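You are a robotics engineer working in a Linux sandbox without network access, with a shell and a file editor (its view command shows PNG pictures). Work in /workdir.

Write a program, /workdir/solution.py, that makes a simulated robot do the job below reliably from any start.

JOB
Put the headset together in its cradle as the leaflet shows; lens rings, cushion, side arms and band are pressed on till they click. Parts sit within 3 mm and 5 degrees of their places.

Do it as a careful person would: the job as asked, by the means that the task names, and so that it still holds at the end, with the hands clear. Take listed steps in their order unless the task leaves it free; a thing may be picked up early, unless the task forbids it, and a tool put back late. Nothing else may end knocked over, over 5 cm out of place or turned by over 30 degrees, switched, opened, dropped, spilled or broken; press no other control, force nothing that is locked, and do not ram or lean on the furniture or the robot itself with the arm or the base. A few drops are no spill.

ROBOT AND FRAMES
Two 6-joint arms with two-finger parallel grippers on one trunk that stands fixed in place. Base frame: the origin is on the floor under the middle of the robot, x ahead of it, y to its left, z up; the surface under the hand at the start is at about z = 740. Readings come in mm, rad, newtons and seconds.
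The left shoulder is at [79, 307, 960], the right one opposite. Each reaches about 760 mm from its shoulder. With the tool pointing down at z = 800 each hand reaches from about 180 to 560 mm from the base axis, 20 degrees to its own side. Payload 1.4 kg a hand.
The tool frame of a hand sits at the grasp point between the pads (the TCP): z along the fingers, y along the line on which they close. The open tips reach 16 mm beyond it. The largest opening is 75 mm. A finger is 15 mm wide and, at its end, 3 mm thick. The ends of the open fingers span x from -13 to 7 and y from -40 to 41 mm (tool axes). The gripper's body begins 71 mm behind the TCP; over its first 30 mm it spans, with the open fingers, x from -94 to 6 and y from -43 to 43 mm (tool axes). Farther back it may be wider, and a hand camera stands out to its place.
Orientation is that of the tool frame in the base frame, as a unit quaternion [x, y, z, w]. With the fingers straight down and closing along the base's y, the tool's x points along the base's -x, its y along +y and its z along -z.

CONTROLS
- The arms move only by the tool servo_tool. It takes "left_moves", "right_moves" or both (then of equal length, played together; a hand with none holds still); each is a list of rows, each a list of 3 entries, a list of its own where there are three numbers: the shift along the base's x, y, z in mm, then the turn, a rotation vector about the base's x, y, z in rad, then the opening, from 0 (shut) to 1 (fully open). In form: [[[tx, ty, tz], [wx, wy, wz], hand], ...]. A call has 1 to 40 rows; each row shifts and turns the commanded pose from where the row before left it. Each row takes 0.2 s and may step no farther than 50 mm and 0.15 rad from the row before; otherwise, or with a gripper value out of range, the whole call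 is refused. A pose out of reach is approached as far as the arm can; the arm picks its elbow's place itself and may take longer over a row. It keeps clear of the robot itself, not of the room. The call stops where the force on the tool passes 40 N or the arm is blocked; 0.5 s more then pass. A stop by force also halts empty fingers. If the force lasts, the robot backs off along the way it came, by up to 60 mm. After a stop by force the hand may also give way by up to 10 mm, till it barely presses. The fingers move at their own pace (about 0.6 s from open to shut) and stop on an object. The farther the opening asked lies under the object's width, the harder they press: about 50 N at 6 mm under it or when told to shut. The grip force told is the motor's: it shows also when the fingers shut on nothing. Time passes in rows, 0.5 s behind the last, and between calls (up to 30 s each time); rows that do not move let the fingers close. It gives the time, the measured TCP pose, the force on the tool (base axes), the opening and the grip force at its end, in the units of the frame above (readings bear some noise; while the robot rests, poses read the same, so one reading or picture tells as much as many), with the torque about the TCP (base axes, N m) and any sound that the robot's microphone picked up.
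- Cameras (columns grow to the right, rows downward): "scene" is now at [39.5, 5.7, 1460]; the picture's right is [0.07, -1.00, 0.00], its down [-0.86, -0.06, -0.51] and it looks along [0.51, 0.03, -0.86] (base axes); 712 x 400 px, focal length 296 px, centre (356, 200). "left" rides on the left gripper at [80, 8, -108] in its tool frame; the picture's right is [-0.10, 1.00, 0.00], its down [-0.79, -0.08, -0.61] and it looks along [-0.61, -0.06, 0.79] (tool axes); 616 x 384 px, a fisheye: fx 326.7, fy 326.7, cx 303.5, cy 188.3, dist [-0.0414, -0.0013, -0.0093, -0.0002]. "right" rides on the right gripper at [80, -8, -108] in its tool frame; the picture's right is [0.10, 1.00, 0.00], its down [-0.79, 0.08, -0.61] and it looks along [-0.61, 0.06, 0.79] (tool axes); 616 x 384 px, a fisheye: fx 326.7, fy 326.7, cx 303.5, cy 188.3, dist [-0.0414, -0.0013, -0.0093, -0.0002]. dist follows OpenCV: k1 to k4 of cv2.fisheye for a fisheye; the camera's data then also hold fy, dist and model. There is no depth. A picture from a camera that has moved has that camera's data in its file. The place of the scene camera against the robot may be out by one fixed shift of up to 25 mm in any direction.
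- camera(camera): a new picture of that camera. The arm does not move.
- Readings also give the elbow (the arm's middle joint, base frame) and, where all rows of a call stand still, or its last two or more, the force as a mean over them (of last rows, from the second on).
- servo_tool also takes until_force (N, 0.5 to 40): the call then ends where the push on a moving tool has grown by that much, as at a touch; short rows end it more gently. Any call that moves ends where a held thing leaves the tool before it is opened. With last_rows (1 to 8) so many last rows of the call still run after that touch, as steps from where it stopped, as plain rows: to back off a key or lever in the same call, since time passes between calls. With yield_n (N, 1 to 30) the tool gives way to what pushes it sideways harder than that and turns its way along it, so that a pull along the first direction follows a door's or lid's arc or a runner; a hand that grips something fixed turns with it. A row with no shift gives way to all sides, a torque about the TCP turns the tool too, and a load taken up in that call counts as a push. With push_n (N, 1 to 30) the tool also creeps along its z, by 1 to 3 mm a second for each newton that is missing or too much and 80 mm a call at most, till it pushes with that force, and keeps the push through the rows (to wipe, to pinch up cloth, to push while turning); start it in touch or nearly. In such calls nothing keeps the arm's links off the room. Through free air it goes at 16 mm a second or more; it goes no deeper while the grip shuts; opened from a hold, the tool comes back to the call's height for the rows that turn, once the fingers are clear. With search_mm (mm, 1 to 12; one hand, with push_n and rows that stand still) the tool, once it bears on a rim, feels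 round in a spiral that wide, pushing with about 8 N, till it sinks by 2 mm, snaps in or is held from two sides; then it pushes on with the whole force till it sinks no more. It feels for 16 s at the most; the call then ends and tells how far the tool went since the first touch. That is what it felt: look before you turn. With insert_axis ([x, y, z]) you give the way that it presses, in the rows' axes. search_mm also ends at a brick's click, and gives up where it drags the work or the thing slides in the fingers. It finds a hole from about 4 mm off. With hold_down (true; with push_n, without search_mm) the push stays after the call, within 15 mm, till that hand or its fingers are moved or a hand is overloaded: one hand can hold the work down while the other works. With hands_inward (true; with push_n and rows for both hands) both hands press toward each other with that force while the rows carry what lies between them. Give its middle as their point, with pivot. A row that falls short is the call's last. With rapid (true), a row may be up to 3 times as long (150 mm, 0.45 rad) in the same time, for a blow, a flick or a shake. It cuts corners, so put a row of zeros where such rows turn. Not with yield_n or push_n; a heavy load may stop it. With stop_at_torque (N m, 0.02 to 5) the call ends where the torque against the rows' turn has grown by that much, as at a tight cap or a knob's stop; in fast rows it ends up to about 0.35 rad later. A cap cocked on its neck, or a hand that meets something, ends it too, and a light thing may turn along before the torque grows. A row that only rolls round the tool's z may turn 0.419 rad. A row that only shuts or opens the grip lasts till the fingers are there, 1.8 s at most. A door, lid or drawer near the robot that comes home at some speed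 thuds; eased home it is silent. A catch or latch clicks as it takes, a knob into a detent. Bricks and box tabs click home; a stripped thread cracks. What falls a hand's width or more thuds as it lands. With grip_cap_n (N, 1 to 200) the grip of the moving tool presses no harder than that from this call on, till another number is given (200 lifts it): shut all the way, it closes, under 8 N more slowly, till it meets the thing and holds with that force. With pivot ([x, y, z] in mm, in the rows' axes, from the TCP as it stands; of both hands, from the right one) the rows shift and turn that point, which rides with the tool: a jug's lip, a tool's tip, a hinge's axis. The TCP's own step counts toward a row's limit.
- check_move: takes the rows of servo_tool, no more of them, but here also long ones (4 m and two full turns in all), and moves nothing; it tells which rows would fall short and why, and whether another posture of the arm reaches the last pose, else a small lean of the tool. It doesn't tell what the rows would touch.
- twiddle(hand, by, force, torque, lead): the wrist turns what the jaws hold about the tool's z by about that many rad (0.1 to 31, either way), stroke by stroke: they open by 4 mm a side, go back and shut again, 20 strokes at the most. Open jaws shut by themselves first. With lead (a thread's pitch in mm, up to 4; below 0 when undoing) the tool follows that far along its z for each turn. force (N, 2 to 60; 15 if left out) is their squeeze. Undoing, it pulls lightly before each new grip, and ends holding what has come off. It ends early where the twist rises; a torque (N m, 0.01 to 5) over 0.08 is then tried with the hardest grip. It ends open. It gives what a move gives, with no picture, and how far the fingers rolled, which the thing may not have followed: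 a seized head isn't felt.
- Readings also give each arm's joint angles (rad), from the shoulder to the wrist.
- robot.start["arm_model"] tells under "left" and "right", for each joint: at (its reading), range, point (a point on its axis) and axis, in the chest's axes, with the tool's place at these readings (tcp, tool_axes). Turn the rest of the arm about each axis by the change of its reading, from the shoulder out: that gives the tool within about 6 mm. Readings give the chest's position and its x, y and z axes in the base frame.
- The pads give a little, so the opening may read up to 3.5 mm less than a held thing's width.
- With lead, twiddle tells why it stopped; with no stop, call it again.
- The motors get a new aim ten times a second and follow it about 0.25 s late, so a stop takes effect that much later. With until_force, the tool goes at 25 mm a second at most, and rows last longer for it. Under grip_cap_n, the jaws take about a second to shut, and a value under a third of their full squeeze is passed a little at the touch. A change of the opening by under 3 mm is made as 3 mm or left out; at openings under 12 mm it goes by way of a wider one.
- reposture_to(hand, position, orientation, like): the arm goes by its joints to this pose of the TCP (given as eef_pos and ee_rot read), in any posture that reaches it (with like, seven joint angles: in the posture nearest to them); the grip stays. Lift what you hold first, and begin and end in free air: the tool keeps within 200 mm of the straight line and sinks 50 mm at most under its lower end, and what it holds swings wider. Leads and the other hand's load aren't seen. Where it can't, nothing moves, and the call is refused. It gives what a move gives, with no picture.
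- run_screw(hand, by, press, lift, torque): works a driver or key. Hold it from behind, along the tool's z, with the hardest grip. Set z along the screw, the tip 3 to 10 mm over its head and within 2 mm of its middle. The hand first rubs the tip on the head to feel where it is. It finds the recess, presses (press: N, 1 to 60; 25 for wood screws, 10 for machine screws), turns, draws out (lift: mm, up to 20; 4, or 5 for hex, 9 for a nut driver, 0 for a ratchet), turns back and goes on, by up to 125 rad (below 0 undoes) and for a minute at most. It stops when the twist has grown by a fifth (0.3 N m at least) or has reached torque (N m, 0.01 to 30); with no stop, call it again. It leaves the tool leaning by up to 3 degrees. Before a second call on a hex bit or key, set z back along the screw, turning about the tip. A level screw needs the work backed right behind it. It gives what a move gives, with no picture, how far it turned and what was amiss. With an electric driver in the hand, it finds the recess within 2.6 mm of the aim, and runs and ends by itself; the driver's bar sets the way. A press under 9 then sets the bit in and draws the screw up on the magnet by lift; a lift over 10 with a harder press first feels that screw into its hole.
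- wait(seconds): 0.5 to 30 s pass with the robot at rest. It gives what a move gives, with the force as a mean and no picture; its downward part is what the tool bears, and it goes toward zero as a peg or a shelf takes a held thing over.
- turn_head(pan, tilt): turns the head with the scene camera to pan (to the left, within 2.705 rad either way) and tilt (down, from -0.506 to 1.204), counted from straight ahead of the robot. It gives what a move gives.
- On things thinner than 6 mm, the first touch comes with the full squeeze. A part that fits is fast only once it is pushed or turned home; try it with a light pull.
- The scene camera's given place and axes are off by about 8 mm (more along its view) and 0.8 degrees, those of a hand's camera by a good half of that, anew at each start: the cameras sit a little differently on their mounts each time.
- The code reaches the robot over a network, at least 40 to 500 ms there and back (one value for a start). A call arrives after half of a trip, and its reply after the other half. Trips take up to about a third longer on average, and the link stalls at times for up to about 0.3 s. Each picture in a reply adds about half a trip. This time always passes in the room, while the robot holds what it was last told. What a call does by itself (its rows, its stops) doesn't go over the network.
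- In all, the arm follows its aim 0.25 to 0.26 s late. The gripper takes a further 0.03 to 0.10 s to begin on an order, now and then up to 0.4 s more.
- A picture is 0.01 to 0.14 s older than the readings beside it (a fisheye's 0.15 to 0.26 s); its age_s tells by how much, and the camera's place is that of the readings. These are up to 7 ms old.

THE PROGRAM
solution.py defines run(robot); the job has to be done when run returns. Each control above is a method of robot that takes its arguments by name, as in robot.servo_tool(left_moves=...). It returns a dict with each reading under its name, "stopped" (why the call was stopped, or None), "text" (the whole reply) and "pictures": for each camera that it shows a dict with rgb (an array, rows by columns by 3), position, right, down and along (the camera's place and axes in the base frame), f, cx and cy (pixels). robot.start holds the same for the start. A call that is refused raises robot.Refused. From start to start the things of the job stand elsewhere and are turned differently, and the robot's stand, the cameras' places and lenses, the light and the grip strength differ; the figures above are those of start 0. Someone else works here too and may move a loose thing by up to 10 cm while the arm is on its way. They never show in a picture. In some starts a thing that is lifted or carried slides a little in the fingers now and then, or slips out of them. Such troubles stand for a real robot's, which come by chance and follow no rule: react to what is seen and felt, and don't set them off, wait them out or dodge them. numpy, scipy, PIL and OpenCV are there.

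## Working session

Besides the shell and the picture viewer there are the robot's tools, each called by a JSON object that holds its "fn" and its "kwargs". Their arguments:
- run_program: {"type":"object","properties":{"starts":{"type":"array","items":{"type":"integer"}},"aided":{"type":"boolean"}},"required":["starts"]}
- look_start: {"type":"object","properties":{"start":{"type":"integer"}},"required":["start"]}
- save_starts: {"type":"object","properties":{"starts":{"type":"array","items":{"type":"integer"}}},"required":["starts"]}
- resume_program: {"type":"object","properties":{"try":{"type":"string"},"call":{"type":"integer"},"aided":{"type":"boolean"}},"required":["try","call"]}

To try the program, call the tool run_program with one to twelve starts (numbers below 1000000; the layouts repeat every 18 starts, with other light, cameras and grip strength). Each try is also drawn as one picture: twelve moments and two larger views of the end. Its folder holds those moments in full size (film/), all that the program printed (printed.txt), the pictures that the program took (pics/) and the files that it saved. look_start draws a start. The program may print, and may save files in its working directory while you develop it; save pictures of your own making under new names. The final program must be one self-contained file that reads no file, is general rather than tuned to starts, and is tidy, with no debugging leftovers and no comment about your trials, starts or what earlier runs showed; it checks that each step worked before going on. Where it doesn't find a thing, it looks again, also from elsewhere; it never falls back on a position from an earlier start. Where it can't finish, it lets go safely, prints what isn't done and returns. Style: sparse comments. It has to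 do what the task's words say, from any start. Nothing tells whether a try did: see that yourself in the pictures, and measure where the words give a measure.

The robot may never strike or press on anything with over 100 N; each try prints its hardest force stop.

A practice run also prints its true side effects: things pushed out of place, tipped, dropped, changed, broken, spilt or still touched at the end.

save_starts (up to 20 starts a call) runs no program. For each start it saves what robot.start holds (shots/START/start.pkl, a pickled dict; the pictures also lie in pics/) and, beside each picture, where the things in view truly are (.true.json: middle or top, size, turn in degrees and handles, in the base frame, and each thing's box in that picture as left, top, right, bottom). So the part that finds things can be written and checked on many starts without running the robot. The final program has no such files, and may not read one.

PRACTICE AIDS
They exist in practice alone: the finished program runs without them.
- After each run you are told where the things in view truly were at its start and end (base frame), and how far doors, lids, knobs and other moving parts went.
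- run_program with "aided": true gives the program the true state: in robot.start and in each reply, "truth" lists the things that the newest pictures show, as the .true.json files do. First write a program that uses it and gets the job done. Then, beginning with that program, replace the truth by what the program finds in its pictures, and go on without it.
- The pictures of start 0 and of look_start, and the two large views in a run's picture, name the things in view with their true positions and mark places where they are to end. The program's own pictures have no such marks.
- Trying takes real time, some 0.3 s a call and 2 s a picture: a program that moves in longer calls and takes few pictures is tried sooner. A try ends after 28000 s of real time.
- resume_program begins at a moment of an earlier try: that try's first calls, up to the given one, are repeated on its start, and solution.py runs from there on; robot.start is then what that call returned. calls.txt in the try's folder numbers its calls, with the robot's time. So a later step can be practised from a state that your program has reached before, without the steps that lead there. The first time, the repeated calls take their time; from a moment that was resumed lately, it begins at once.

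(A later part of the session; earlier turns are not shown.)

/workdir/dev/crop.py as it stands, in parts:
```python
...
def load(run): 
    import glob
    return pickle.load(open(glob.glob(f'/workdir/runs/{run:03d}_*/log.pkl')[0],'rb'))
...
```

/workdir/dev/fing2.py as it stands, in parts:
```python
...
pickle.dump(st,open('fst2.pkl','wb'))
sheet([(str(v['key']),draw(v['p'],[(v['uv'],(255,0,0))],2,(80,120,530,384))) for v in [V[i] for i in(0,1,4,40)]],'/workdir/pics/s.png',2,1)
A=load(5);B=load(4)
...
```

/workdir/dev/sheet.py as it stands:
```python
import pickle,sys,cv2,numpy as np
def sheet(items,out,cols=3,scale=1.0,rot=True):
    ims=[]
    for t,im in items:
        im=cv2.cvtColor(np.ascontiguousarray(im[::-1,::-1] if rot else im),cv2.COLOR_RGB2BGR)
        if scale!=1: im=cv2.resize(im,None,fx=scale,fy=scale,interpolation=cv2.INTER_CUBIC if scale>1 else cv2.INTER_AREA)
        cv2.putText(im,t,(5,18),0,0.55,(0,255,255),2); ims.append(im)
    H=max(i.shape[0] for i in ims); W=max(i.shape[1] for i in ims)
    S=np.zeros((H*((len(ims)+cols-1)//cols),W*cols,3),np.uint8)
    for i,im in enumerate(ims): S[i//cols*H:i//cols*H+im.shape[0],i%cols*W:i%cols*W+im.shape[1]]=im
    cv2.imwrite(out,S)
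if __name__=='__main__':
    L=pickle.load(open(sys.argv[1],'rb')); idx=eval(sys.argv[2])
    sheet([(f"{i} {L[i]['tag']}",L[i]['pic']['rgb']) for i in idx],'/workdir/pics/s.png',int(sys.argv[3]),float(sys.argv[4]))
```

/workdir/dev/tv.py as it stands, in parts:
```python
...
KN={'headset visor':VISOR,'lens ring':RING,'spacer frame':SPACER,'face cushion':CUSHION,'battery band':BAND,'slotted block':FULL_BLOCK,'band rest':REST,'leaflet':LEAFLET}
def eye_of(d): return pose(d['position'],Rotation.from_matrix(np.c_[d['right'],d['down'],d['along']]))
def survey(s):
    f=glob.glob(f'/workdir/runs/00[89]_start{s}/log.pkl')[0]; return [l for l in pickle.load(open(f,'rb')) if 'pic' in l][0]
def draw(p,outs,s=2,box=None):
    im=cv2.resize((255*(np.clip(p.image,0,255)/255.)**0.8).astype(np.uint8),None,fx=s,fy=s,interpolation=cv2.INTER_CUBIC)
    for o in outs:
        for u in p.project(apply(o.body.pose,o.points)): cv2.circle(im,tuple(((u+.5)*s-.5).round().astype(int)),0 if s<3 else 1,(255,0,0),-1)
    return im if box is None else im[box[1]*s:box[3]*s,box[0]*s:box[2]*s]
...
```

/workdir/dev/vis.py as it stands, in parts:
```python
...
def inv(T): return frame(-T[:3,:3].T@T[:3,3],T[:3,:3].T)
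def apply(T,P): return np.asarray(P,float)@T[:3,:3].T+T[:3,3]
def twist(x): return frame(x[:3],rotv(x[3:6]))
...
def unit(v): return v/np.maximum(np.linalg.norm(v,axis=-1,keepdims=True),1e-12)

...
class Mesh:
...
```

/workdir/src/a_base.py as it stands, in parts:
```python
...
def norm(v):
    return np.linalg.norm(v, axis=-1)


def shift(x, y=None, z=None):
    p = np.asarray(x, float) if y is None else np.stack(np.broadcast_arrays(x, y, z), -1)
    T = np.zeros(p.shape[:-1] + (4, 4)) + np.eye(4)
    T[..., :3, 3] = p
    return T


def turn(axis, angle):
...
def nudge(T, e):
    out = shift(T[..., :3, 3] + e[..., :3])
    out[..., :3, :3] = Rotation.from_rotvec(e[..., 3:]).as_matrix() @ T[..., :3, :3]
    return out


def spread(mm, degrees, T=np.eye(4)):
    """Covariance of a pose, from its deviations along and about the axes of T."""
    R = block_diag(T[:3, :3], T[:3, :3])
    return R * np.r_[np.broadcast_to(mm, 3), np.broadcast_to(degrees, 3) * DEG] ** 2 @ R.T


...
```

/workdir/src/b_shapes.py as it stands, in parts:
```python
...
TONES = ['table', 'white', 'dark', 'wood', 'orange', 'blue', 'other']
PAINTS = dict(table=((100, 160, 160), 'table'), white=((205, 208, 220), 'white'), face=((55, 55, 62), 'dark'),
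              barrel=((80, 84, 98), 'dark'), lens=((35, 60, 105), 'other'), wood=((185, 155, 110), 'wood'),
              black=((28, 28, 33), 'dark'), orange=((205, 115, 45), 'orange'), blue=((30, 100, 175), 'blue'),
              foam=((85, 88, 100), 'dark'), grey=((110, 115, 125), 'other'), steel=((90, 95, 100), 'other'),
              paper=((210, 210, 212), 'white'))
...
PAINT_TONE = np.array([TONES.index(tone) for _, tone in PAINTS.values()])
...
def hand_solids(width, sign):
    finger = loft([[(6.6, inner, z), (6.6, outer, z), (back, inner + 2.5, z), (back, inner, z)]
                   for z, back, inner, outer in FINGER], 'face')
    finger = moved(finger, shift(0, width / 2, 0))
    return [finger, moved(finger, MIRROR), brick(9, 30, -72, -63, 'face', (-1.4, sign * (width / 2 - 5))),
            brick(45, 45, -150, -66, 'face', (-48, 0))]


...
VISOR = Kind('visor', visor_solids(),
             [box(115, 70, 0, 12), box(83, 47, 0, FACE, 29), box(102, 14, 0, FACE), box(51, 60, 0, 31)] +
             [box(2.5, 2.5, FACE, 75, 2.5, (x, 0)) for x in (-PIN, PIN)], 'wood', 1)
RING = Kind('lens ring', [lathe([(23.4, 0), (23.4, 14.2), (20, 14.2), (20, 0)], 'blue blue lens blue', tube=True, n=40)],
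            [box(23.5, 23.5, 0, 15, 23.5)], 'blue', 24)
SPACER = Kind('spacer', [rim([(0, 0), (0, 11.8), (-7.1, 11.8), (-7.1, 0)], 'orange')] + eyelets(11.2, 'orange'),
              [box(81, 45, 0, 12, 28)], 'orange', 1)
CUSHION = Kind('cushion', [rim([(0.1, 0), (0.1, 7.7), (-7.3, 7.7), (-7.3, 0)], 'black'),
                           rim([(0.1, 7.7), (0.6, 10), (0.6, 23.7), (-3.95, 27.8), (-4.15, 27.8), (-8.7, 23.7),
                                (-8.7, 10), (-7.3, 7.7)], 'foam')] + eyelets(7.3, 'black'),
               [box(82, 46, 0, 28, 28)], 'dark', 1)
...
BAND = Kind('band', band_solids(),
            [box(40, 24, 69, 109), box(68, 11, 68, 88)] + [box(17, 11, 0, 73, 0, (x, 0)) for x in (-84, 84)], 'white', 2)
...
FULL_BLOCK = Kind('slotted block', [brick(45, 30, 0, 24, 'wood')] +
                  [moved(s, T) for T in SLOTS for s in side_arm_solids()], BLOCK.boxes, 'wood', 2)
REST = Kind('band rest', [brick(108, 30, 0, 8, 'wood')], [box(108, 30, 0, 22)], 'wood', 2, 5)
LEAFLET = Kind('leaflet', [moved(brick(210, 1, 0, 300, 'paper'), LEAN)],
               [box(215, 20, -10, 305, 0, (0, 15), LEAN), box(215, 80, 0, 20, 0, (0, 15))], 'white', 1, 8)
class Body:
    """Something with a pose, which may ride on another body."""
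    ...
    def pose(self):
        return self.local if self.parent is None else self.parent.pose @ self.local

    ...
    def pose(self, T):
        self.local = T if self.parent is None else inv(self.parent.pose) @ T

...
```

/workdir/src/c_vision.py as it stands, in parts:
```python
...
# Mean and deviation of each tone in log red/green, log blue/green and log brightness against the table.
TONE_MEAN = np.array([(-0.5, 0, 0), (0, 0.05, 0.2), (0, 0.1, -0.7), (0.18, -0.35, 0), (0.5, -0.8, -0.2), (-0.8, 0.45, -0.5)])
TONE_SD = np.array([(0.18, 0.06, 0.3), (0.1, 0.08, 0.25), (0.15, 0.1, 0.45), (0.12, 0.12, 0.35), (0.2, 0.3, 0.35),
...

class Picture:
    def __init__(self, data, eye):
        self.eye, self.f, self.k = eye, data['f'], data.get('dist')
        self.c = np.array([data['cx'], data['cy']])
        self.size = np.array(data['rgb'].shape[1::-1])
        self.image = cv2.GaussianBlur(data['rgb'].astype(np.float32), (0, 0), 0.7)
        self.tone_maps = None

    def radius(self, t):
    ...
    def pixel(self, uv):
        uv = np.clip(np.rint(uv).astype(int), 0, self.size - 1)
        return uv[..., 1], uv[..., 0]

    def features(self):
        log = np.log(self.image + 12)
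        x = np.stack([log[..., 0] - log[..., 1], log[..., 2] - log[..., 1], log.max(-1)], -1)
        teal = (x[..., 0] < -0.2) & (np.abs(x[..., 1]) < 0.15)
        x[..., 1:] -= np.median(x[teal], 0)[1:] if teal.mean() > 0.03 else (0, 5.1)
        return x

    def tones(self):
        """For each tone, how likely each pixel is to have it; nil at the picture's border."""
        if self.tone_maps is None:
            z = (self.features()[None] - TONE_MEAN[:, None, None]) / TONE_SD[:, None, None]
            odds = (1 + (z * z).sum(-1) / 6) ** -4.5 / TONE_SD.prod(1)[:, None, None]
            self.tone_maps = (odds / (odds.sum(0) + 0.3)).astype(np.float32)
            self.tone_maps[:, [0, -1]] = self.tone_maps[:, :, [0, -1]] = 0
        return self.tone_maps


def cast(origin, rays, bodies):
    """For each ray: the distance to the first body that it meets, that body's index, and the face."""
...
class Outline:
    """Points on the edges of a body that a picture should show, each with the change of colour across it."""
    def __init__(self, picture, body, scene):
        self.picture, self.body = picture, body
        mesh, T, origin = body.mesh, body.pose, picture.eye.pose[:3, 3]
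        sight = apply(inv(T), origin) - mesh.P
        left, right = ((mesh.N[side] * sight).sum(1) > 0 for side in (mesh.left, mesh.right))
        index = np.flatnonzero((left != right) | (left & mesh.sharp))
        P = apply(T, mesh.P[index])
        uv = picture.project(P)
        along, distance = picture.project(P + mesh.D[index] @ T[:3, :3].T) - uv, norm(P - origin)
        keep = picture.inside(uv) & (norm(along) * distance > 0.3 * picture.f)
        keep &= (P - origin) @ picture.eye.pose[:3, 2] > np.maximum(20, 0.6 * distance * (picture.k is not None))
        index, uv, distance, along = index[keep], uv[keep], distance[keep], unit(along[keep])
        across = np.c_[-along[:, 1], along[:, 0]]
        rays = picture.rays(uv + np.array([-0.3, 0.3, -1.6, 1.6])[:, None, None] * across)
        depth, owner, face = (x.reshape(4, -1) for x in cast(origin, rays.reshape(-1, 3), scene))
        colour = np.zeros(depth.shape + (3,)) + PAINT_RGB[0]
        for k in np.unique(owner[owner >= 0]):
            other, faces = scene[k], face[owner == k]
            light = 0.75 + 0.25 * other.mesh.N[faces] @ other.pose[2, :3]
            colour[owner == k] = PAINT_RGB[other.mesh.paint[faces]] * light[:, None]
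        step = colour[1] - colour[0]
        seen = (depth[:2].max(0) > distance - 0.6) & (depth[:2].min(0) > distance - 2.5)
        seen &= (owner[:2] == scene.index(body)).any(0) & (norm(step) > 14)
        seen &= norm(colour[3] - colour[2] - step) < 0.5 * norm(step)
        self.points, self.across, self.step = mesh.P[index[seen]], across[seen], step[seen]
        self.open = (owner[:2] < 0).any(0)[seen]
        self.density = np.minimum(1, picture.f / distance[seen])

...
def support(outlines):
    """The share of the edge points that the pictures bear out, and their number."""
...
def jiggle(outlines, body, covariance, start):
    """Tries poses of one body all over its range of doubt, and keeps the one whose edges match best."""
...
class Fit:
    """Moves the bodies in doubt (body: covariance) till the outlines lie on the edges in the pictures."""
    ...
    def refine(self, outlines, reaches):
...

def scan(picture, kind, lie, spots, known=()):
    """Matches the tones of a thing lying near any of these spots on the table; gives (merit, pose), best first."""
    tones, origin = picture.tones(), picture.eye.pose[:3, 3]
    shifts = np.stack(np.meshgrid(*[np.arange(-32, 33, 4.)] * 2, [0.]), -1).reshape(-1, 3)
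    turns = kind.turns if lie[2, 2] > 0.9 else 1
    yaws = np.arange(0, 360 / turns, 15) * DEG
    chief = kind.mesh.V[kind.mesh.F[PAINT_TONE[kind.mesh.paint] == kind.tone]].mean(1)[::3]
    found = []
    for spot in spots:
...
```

```bash
cd /workdir/src && python3 - <<'EOF'
s=open('c_vision.py').read()
s=s[:s.index('def scan(')]
s+='''def pattern(body, origin, count):
    """Points on a body and round it, as seen from a place, with their tones and weights."""
    ahead = unit(body.middle - origin)
    side = unit(np.cross(ahead, [1, 0.1, 0]))
    axes = np.array([side, np.cross(ahead, side), ahead])
    V = (apply(body.pose, body.mesh.V) - origin) @ axes.T
    flat = V[:, :2] / V[:, 2:]
    pitch = np.sqrt(np.ptp(flat, axis=0).prod() / count)
    grid = np.meshgrid(*[np.arange(x.min() - 1.5 * pitch, x.max() + 2 * pitch, pitch) for x in flat.T], [1.])
    rays = unit(np.stack(grid, -1).reshape(-1, 3) @ axes)
    depth, owner, face = cast(origin, rays, [body])
    hit = owner == 0
    around = cv2.dilate(hit.reshape(grid[0].shape).astype(np.uint8), np.ones((3, 3))).ravel() > hit
    tone = np.where(hit, PAINT_TONE[body.mesh.paint[face]], 0)
    use = around | (hit & (tone != TONES.index('other')))
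    tone = tone[use]
    weight = (tone > 0) / np.sqrt(np.bincount(tone)[tone])
    weight = 0.65 * weight / weight.sum() + 0.35 * (tone == 0) / (tone == 0).sum()
    return origin + rays[use] * np.where(hit, depth, depth[hit].mean())[use, None], tone, weight


def scan(picture, kind, lie, spots):
    """Matches the tones of a thing lying near any of these spots on the table; gives (merit, pose), best first."""
    maps = picture.tones().copy()
    maps[0] = (1 + maps[0] - maps[kind.tone]) / 2

    def match(P, tone, weight, shifts):
        uv, slopes = picture.slopes(P)
        v, u = picture.pixel(uv[..., None, :] + shifts @ np.swapaxes(slopes, -1, -2))
        return weight @ maps[tone[:, None], v, u]

    def square(half, step):
        return np.stack(np.meshgrid(*[np.arange(-half, half + 1, step)] * 2, [0.]), -1).reshape(-1, 3)

    turns = turn('z', np.arange(0, 360 / (kind.turns if lie[2, 2] > 0.9 else 1), 15) * DEG)
    P, tone, weight = pattern(Body(kind, lie), 3000 * UP, 100)
    rough, wide, near = [], square(28, 8), square(10, 2.5)
    for spot in spots:
        place = shift(*spot, TABLE)
        points, chief = apply(place @ turns, P), tone == kind.tone
        if match(points[::3, chief], tone[chief], np.ones(chief.sum()) / chief.sum(), wide[::3]).max() > 0.2:
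            merit = match(points, tone, weight, wide)
            rough += [(m.max(), shift(wide[m.argmax()]) @ place @ T @ lie) for m, T in zip(merit, turns)]
    fine = []
    for _, T in distinct(rough, 20, 0.4)[:12]:
        for a in (-7, 0, 7) if len(turns) > 1 else (0,):
            body = Body(kind, nudge(T, np.r_[0, 0, 0, 0, 0, a * DEG]))
            merit = match(*pattern(body, picture.eye.pose[:3, 3], 500), near)
            fine.append((merit.max(), shift(near[merit.argmax()]) @ body.pose))
    return distinct(fine, 20, 0.4)


def distinct(found, mm, angle):
    kept = []
    for merit, T in sorted(found, key=lambda x: -x[0])[:200]:
        if all(norm(T[:3, 3] - K[:3, 3]) > mm or norm(gap(T, K)[3:]) > angle for _, K in kept):
            kept.append((merit, T))
    return kept
'''
open('c_vision.py','w').write(s)
EOF
cat > /workdir/dev/tones.py <<'EOF'
from tv import *
spots=[(x,y) for x in np.arange(280,900,64) for y in np.arange(-640,700,64)]
import json
D={t:[] for t in PAINTS}; ims=[]; W={}
def gather(p,scene,tag):
    uv=np.stack(np.meshgrid(np.arange(p.size[0]),np.arange(p.size[1])),-1).reshape(-1,2).astype(float)
    R=p.rays(uv); o=p.eye.pose[:3,3]
    d,ow,fa=[np.concatenate(x) for x in zip(*[cast(o,r,scene) for r in np.array_split(R,40)])]
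    paint=np.full(len(uv),-1)
    for k,b in enumerate(scene): paint[ow==k]=b.mesh.paint[fa[ow==k]]
    P=o+R*((740-o[2])/R[:,2])[:,None]; paint[(ow<0)&(P[:,0]>300)&(P[:,0]<620)&(np.abs(P[:,1])<450)&(R[:,2]<0)]=0
    paint=paint.reshape(p.size[::-1]); F=p.features()
    for i,n in enumerate(PAINTS):
        m=paint==i
        if n not in('orange','blue','black') or p.k is not None: m=cv2.erode(m.astype(np.uint8),np.ones((3,3)))>0
        if m.sum()>20: x=F[m]; D[n].append((tag,x[np.random.randint(len(x),size=200)]))
for s in range(18):
    l=survey(s); eye=Body(None,eye_of(l['pic'])); p=Picture(l['pic'],eye)
    tr=l['truth']+json.load(open(f'../shots/{s}/pics/000_scene.true.json'))['things']; T={}
    for t in tr:
        if t['name'] in KN: T[t['name'],tuple(t['centre'])]=Body(KN[t['name']],shift(*t['centre'][:2],744 if t['tilt'] else 740)@turn('z',t['yaw']*DEG))
    scene=list(T.values())
    cush=[b for b in scene if b.kind==CUSHION][0]; r=scan(p,CUSHION,np.eye(4),[cush.pose[:2,3]])[0][1]
    eye.pose=shift(cush.pose[:3,3]-r[:3,3])@eye.pose
    for k in (VISOR,LEAFLET,FULL_BLOCK,REST):
        if not any(b.kind==k for b in scene): scene.append(Body(k,scan(p,k,np.eye(4),[x for x in spots if x[1]<450])[0][1]))
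    cov=spread(20,1); jiggle([Outline(p,b,scene) for b in scene],eye,cov,eye.pose)
    f=Fit({eye:cov,**{b:spread([8,8,.3],[.1,.1,5]) if b.kind in(LEAFLET,REST,VISOR,FULL_BLOCK) else spread([.5,.5,.5],[.2,2 if b.kind==BAND else .2,.5],b.pose) for b in scene}})
    for rs in((5,4),(3,2,2)): O=[Outline(p,b,scene) for b in scene]; f.refine(O,rs)
    print(s,gap(eye_of(l['pic']),eye.pose)*[1,1,1,57,57,57],[(o.body.kind.name[:5],round(float(support([o])[0]),2)) for o in O],flush=True)
    W[s]=[(b.kind.name,b.pose) for b in scene]
    gather(p,scene,'s%d'%s)
    if s in(0,6,14): ims.append((str(s),draw(p,O,3,(130,30,600,270))))
sheet(ims[:2],'/workdir/pics/s.png',1,1,rot=False)
pickle.dump(W,open('worlds.pkl','wb'))
import vis
st=pickle.load(open('st2.pkl','rb')); KK=dict(visor=VISOR,spacer=SPACER,cushion=CUSHION,ring=RING,holder=FULL_BLOCK,band=BAND)
for v in st['V'][::2]:
    q=v['p']; p=Picture(dict(rgb=q.rgb,f=q.f,cx=q.c[0],cy=q.c[1],dist=q.k),Body(None,v['T']))
    hand=Body(None,v['T']@inv(vis.twist([80,7.9,-107.6,-0.496,-0.548,1.603] if v['cam']=='left' else [80,-7.9,-107.6,-0.534,-0.485,1.417]))); hand.mesh=Mesh([(V+np.sign(V-V.mean(0))*4,F,c*0+list(PAINTS).index('steel')) for V,F,c in hand_solids(75,1)],50)
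    gather(p,[Body(KK[k],T) for k,T in st['W'][v['run']]]+[hand],'h')
pickle.dump(D,open('tones.pkl','wb'))
for n,L in D.items():
    for pre in 'sh':
        X=[x for t,x in L if t[0]==pre]
        if X: X=np.vstack(X); print(n,pre,*np.percentile(X,[5,50,95],axis=0).T)
EOF
cd /workdir/dev; export OMP_NUM_THREADS=1; time python3 tones.py
```

```text
0 [-16.78   4.91   4.75   0.25  -0.98   0.19] [('space', 0.99), ('lens ', 0.57), ('lens ', 0.84), ('cushi', 0.85), ('band', 0.93), ('slott', 0.95), ('visor', 0.97), ('band ', 1.0), ('leafl', 0.25)]
1 [ 3.03  0.77  7.83 -0.28  0.3  -0.17] [('space', 1.0), ('lens ', 0.62), ('lens ', 0.74), ('cushi', 0.82), ('band', 0.87), ('visor', 0.97), ('slott', 0.92), ('band ', 1.0), ('leafl', 0.09)]
2 [  5.08 -12.44  -4.87   0.01  -0.5   -0.02] [('space', 0.99), ('lens ', 0.89), ('lens ', 0.88), ('cushi', 0.92), ('band', 0.95), ('slott', 0.93), ('band ', 0.98), ('visor', 0.97), ('leafl', 0.0)]
3 [-8.39 -6.53  6.84 -0.39 -0.51 -0.6 ] [('space', 0.99), ('lens ', 0.8), ('lens ', 0.81), ('cushi', 0.84), ('band', 0.95), ('slott', 0.94), ('band ', 1.0), ('visor', 0.97), ('leafl', 0.83)]
4 [ 1.37  4.9   9.97 -0.1   0.31  0.38] [('space', 1.0), ('lens ', 0.81), ('lens ', 0.79), ('cushi', 0.94), ('band', 0.82), ('visor', 0.99), ('slott', 0.96), ('leafl', 0.94), ('band ', 1.0)]
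5 [ 0.84  8.98  2.46 -1.12  0.61  0.51] [('space', 0.99), ('lens ', 0.52), ('lens ', 0.87), ('cushi', 0.91), ('band', 0.75), ('band ', 1.0), ('slott', 0.93), ('visor', 0.97), ('leafl', 0.3)]
6 [13.94  9.12  3.65 -0.68 -0.55 -0.2 ] [('space', 1.0), ('lens ', 0.79), ('lens ', 0.88), ('cushi', 0.96), ('band', 0.85), ('band ', 0.98), ('visor', 0.98), ('slott', 0.91), ('leafl', 0.81)]
7 [ 1.95  2.73  3.38 -0.04 -0.07 -0.07] [('space', 1.0), ('lens ', 0.62), ('lens ', 0.92), ('cushi', 0.88), ('band', 0.72), ('band ', 1.0), ('visor', 0.98), ('slott', 0.83), ('leafl', 0.71)]
8 [23.59 -9.76  1.92 -0.22  0.08 -0.58] [('space', 0.99), ('lens ', 0.85), ('lens ', 0.8), ('cushi', 0.96), ('band', 0.91), ('slott', 0.95), ('band ', 1.0), ('visor', 0.97), ('leafl', 0.97)]
9 [ -4.7  -18.81   4.44   0.23   0.07  -0.11] [('space', 1.0), ('lens ', 0.75), ('lens ', 0.76), ('cushi', 0.97), ('band', 0.92), ('band ', 1.0), ('visor', 0.97), ('slott', 0.98), ('leafl', 0.98)]
10 [-8.46 -8.06 14.19  0.25 -0.17  0.93] [('space', 0.98), ('lens ', 0.53), ('lens ', 0.5), ('cushi', 0.95), ('band', 0.95), ('visor', 0.97), ('slott', 0.95), ('band ', 1.0), ('leafl', 0.86)]
11 [ 7.42  6.36  3.11 -0.58 -0.14  0.44] [('space', 0.98), ('lens ', 1.0), ('lens ', 0.62), ('cushi', 0.88), ('band', 0.96), ('visor', 0.98), ('slott', 0.97), ('band ', 0.99), ('leafl', 0.86)]
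12 [  4.67 -14.98  -7.42  -0.09   0.61   0.46] [('space', 0.99), ('lens ', 0.36), ('lens ', 0.9), ('cushi', 0.92), ('band', 0.97), ('slott', 0.83), ('band ', 1.0), ('visor', 0.98), ('leafl', 0.78)]
13 [-12.65  10.37  15.19  -0.29   0.27  -0.17] [('space', 1.0), ('lens ', 0.88), ('lens ', 0.81), ('cushi', 0.93), ('band', 0.93), ('visor', 0.98), ('leafl', 0.98), ('slott', 0.95), ('band ', 0.77)]
14 [-10.55   4.59   0.34  -0.25   0.19   0.08] [('space', 1.0), ('lens ', 0.83), ('lens ', 0.86), ('cushi', 0.92), ('band', 0.84), ('slott', 0.95), ('visor', 0.99), ('leafl', 0.59), ('band ', 1.0)]
15 [  1.67 -15.31  -7.64   0.68  -0.38   0.1 ] [('space', 0.99), ('lens ', 0.8), ('lens ', 0.69), ('cushi', 0.79), ('band', 0.91), ('visor', 0.98), ('slott', 0.96), ('band ', 1.0), ('leafl', 1.0)]
16 [-10.12  -8.4    5.86   0.43  -0.01  -0.38] [('space', 1.0), ('lens ', 0.43), ('lens ', 0.99), ('cushi', 0.94), ('band', 0.95), ('slott', 0.92), ('band ', 1.0), ('visor', 0.98), ('leafl', 0.32)]
17 [ 8.89 -6.02 -0.88 -0.4   0.05  0.43] [('space', 0.99), ('lens ', 0.82), ('lens ', 0.83), ('cushi', 0.87), ('band', 0.77), ('band ', 0.99), ('slott', 0.85), ('visor', 0.97), ('leafl', 0.3)]
table s [-0.51 -0.45 -0.37] [-0.02 -0.    0.02] [-0.32 -0.02  0.13]
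table h [-0.47 -0.42  0.  ] [-0.14 -0.    0.01] [-0.44 -0.01  0.12]
white s [-0.12 -0.05 -0.  ] [-0.07 -0.01  0.02] [-0.32  0.21  0.43]
white h [-0.12 -0.05  0.01] [-0.05 -0.01  0.03] [-0.46  0.14  0.42]
face s [-0.11 -0.05  0.  ] [0.02 0.06 0.09] [-1.09 -0.91 -0.8 ]
face h [-0.11 -0.03  0.01] [-0.06  0.04  0.09] [-2.63 -0.86 -0.41]
barrel h [-0.09 -0.05 -0.02] [0.06 0.09 0.13] [-0.6  -0.44 -0.32]
lens s [-0.49 -0.4  -0.3 ] [0.32 0.37 0.4 ] [-0.57 -0.5  -0.43]
lens h [-0.88 -0.41 -0.08] [0.04 0.37 0.55] [-0.73 -0.45  0.15]
wood s [0.04 0.11 0.16] [-0.33 -0.29 -0.23] [-0.52  0.01  0.19]
wood h [0.02 0.12 0.18] [-0.34 -0.3  -0.2 ] [-0.71 -0.03  0.2 ]
black s [-0.46 -0.3   0.07] [-0.17  0.03  0.09] [-1.62 -1.   -0.25]
black h [-0.33 -0.03  0.71] [-0.52  0.01  0.09] [-1.92 -1.58 -0.97]
orange s [0.1  0.33 0.49] [-0.71 -0.47 -0.24] [-0.6   0.07  0.27]
orange h [0.31 0.49 0.57] [-0.9  -0.65 -0.34] [-0.68 -0.03  0.37]
blue s [-0.85 -0.56 -0.43] [0.17 0.29 0.4 ] [-0.45 -0.06  0.12]
blue h [-0.96 -0.86 -0.45] [0.31 0.42 0.49] [-0.63 -0.15  0.3 ]
foam s [-0.18 -0.11 -0.05] [0.04 0.07 0.11] [-1.03 -0.64 -0.16]
foam h [-0.15 -0.08 -0.02] [-0.01  0.07  0.12] [-1.27 -0.7  -0.23]
grey s [-0.21 -0.14 -0.07] [0.03 0.05 0.08] [-0.46 -0.22  0.12]
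grey h [-0.16 -0.12 -0.07] [0.01 0.04 0.06] [-0.41 -0.24  0.05]
steel h [-0.41 -0.07  0.01] [-0.06  0.    0.07] [-1.37 -0.87  0.13]
paper s [-0.18 -0.03  0.02] [-0.09 -0.05  0.03] [-0.48  0.21  0.42]
real	0m33.964s
user	0m33.064s
sys	0m0.864s
```

View /workdir/pics/s.png

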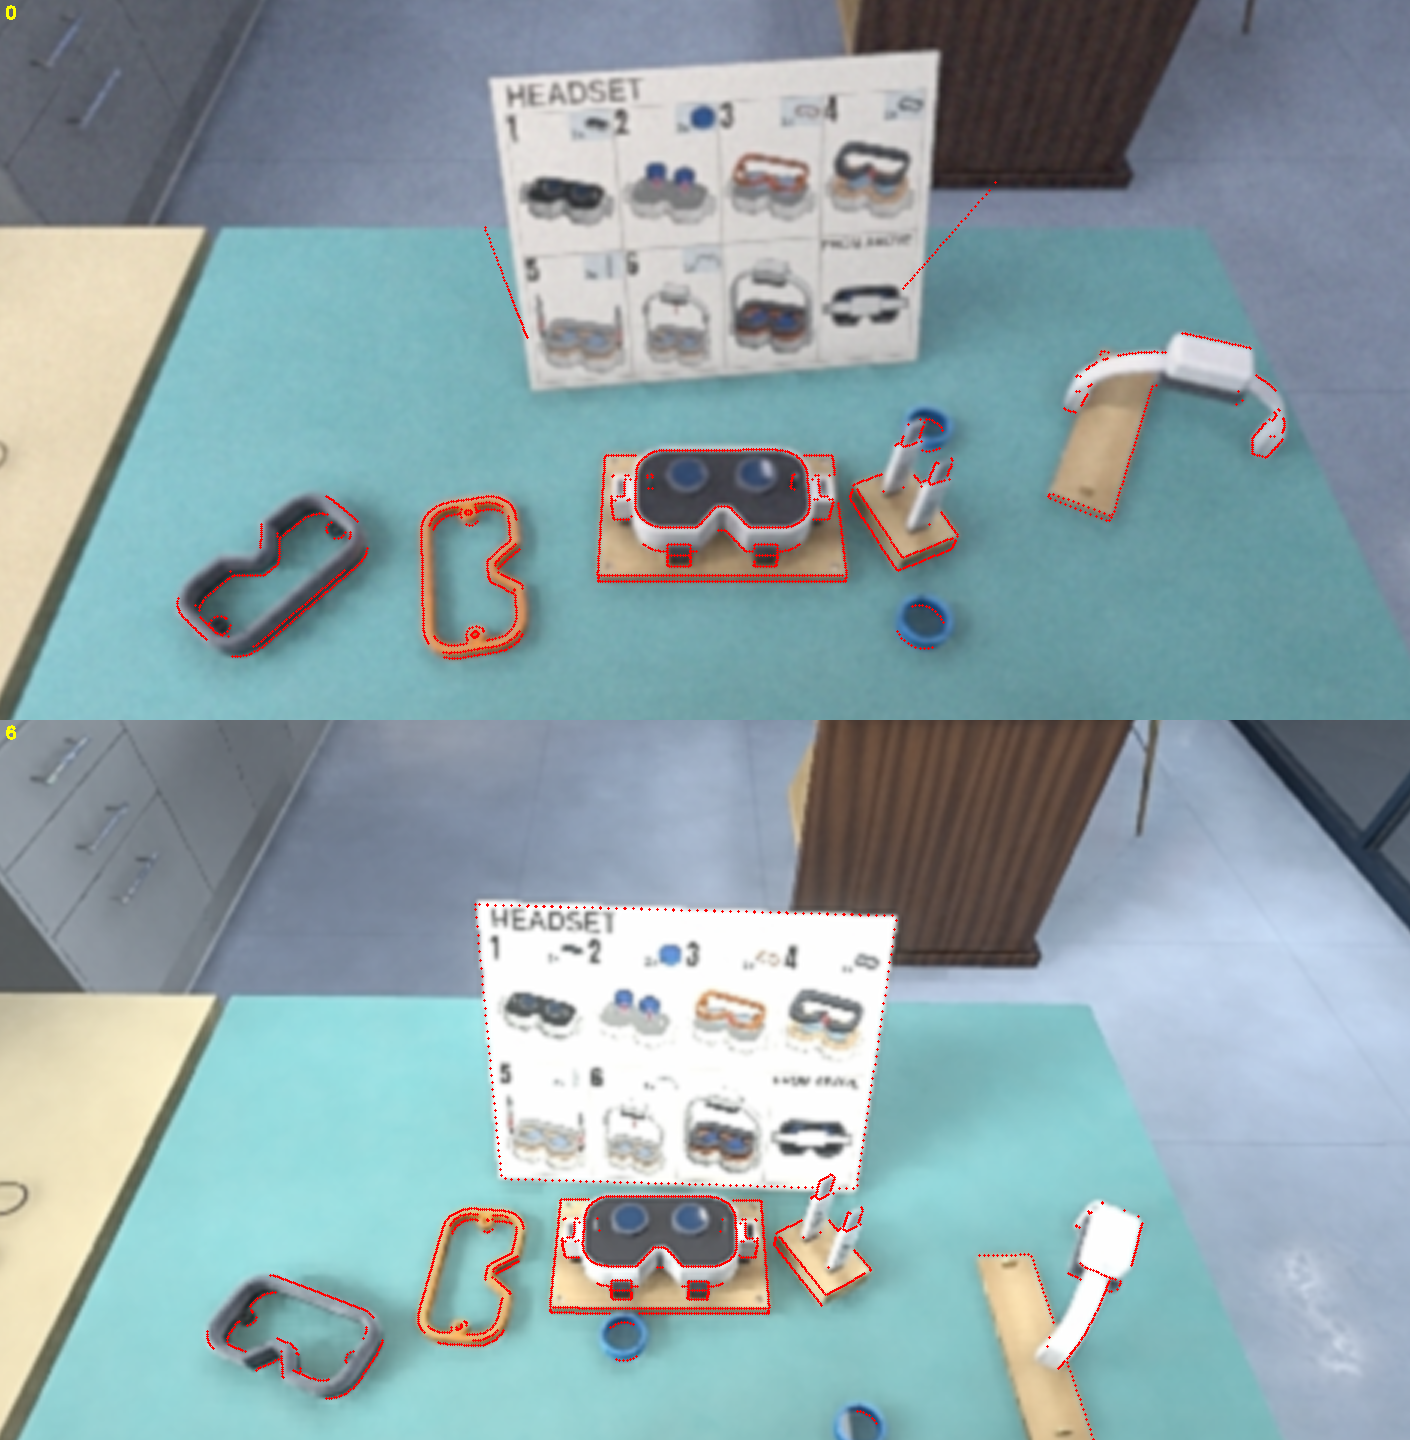

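```bash
cd /workdir/src && python3 - <<'EOF'
s=open('c_vision.py').read()
a=s.index('TONE_MEAN'); b=s.index('class Picture')
s=s[:a]+'''TONE_MEAN = np.array([(-0.44, 0, -0.1), (-0.06, -0.01, 0.15), (-0.09, 0.06, -0.95), (0.11, -0.29, -0.05),
                      (0.42, -0.58, -0.05), (-0.72, 0.37, -0.15)], np.float32)
TONE_SD = np.array([(0.08, 0.04, 0.25), (0.06, 0.04, 0.22), (0.06, 0.045, 0.4), (0.055, 0.05, 0.3),
                    (0.13, 0.17, 0.35), (0.2, 0.1, 0.35)], np.float32)


'''+s[b:]
s=s.replace('''            odds = (1 + (z * z).sum(-1) / 6) ** -4.5 / TONE_SD.prod(1)[:, None, None]
            self.tone_maps = (odds / (odds.sum(0) + 0.3)).astype(np.float32)
''','''            self.tone_maps = 1 / (1 + ((z * z).sum(-1) / 8) ** 3)
''').replace("how likely each pixel is to have it","how well each pixel agrees with it")
s=s.replace("(depth[:2].min(0) > distance - 2.5)","(depth[:2].min(0) > distance * (1 - 4 / picture.f) - 1.5)")
s=s.replace('''    around = cv2.dilate(hit.reshape(grid[0].shape).astype(np.uint8), np.ones((3, 3))).ravel() > hit
''','''    total, count = (cv2.blur(np.where(hit, x, 0.).reshape(grid[0].shape), (3, 3)).ravel() for x in (depth, 1))
''').replace("use = around | (hit & (tone != TONES.index('other')))","use = (count > 0.01) & (tone != TONES.index('other'))")
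s=s.replace("np.where(hit, depth, depth[hit].mean())[use, None], tone, weight\n","np.where(hit[use], depth[use], total[use] / count[use])[:, None], tone, weight\n")
s=s.replace("def pattern(body, origin, count)","def pattern(body, origin, number)").replace(".prod() / count)",".prod() / number)")
open('c_vision.py','w').write(s)
EOF
cat > /workdir/dev/tscan.py <<'EOF'
from tv import *
spots=[(x,y) for x in np.arange(280,900,64) for y in np.arange(-640,700,64)]
W=pickle.load(open('worlds.pkl','rb')); T0={}
for s in range(18):
    l=survey(s); p=Picture(l['pic'],Body(None,eye_of(l['pic']))); line=f'{s:2d}'
    for n,k in KN.items():
        t=time.time(); r=scan(p,k,np.eye(4),spots); T0[n]=T0.get(n,0)+time.time()-t; tr=[T for nn,T in W[s] if nn==k.name]
        ok=[any(norm(T[:2,3]-X[:2,3])<60 for X in tr) for m,T in r]
        good=[m for (m,T),o in zip(r,ok) if o]; bad=[m for (m,T),o in zip(r,ok) if not o]
        yaw=[((np.arctan2(T[1,0],T[0,0])-np.arctan2(tr[0][1,0],tr[0][0,0]))/DEG+180/k.turns)%(360/k.turns)-180/k.turns for (m,T),o in zip(r,ok) if o]
        line+=f" {k.name[:5]} {good[0] if good else 0:.2f}"+(f",{good[1] if len(good)>1 else 0:.2f}" if k==RING else f"({yaw[0] if yaw else 0:3.0f})")+f"/{bad[0] if bad else 0:.2f}"
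    print(line)
print({k:round(v/18,2) for k,v in T0.items()})
EOF
cd /workdir/dev; export OMP_NUM_THREADS=1; time python3 tscan.py
```

```text
 0 visor 0.83( -0)/0.00 lens  0.71,0.61/0.42 space 0.72( -2)/0.45 cushi 0.79(  1)/0.57 band 0.87(  3)/0.60 slott 0.69( 13)/0.59 band  0.80( -2)/0.64 leafl 0.65(149)/0.78
 1 visor 0.87(  0)/0.59 lens  0.72,0.71/0.46 space 0.72(  2)/0.50 cushi 0.79(  2)/0.62 band 0.83( -6)/0.65 slott 0.78(  3)/0.66 band  0.77( -1)/0.65 leafl 0.71(  2)/0.78
 2 visor 0.86(  0)/0.57 lens  0.71,0.71/0.47 space 0.73(  2)/0.49 cushi 0.86(  1)/0.63 band 0.87(  2)/0.62 slott 0.81( -0)/0.62 band  0.81(  1)/0.60 leafl 0.67(  7)/0.79
 3 visor 0.84( -0)/0.59 lens  0.73,0.72/0.46 space 0.72( -2)/0.42 cushi 0.83(  1)/0.60 band 0.90( -0)/0.62 slott 0.60(  7)/0.60 band  0.87(  1)/0.68 leafl 0.79(  0)/0.67
 4 visor 0.86(  0)/0.54 lens  0.72,0.70/0.46 space 0.70(  3)/0.46 cushi 0.79( -1)/0.60 band 0.84(  0)/0.67 slott 0.77(  3)/0.60 band  0.79( -2)/0.68 leafl 0.77( -7)/0.70
 5 visor 0.86(  0)/0.00 lens  0.72,0.68/0.49 space 0.81(  0)/0.46 cushi 0.80(  0)/0.64 band 0.89( -2)/0.65 slott 0.79(  1)/0.59 band  0.85( -1)/0.64 leafl 0.69( -3)/0.76
 6 visor 0.83( -0)/0.00 lens  0.71,0.70/0.45 space 0.66( -3)/0.45 cushi 0.85( -1)/0.61 band 0.84( -1)/0.66 slott 0.72( -8)/0.66 band  0.83( -2)/0.67 leafl 0.79( -6)/0.71
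 7 visor 0.86(  0)/0.00 lens  0.72,0.72/0.49 space 0.76( -1)/0.47 cushi 0.80( -0)/0.62 band 0.87( -4)/0.64 slott 0.77(  2)/0.64 band  0.85(  1)/0.63 leafl 0.77(  3)/0.74
 8 visor 0.86(  0)/0.56 lens  0.73,0.72/0.50 space 0.73(  2)/0.47 cushi 0.76(  5)/0.61 band 0.86(  0)/0.65 slott 0.83(  1)/0.61 band  0.75(  5)/0.65 leafl 0.80( -2)/0.70
 9 visor 0.78(  0)/0.55 lens  0.70,0.69/0.31 space 0.73( -1)/0.47 cushi 0.77(  1)/0.59 band 0.79(  0)/0.63 slott 0.75(  4)/0.62 band  0.68(-11)/0.62 leafl 0.73(  5)/0.69
10 visor 0.84(  0)/0.00 lens  0.70,0.70/0.47 space 0.71( -1)/0.48 cushi 0.73( -6)/0.59 band 0.83( -2)/0.62 slott 0.77(  1)/0.65 band  0.71(  1)/0.58 leafl 0.74(  1)/0.79
11 visor 0.83( -0)/0.52 lens  0.71,0.70/0.49 space 0.81( -1)/0.46 cushi 0.75(  3)/0.58 band 0.76(  1)/0.60 slott 0.65(  7)/0.56 band  0.74( -1)/0.59 leafl 0.65( 11)/0.74
12 visor 0.83( -0)/0.55 lens  0.71,0.70/0.45 space 0.71( -3)/0.00 cushi 0.72( -2)/0.62 band 0.86( -2)/0.63 slott 0.72(  3)/0.56 band  0.86(  0)/0.68 leafl 0.79(  0)/0.72
13 visor 0.84(  0)/0.60 lens  0.73,0.72/0.45 space 0.74(  4)/0.47 cushi 0.76(  2)/0.67 band 0.83(  0)/0.65 slott 0.81(  2)/0.63 band  0.70(  0)/0.60 leafl 0.78( -1)/0.70
14 visor 0.85(  0)/0.59 lens  0.72,0.71/0.45 space 0.73(  3)/0.48 cushi 0.82( -3)/0.65 band 0.80(  4)/0.63 slott 0.67(  4)/0.61 band  0.78(  3)/0.62 leafl 0.77( -0)/0.67
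15 visor 0.86(  0)/0.58 lens  0.73,0.69/0.46 space 0.72(  2)/0.00 cushi 0.84( -3)/0.60 band 0.82(  1)/0.63 slott 0.77(  3)/0.58 band  0.82( -3)/0.61 leafl 0.77(  1)/0.68
16 visor 0.85(  0)/0.59 lens  0.70,0.67/0.41 space 0.74( -2)/0.46 cushi 0.82(  4)/0.63 band 0.89( -5)/0.64 slott 0.74( -0)/0.61 band  0.86(  0)/0.67 leafl 0.66(-30)/0.74
17 visor 0.85( -0)/0.58 lens  0.72,0.70/0.45 space 0.74( -1)/0.00 cushi 0.79(  1)/0.61 band 0.89( -1)/0.63 slott 0.77(  1)/0.62 band  0.87( -3)/0.66 leafl 0.70(  8)/0.77
{'headset visor': 0.46, 'lens ring': 0.04, 'spacer frame': 0.21, 'face cushion': 0.59, 'battery band': 0.32, 'slotted block': 0.21, 'band rest': 0.23, 'leaflet': 0.68}
real	0m49.623s
user	0m49.312s
sys	0m0.300s
```

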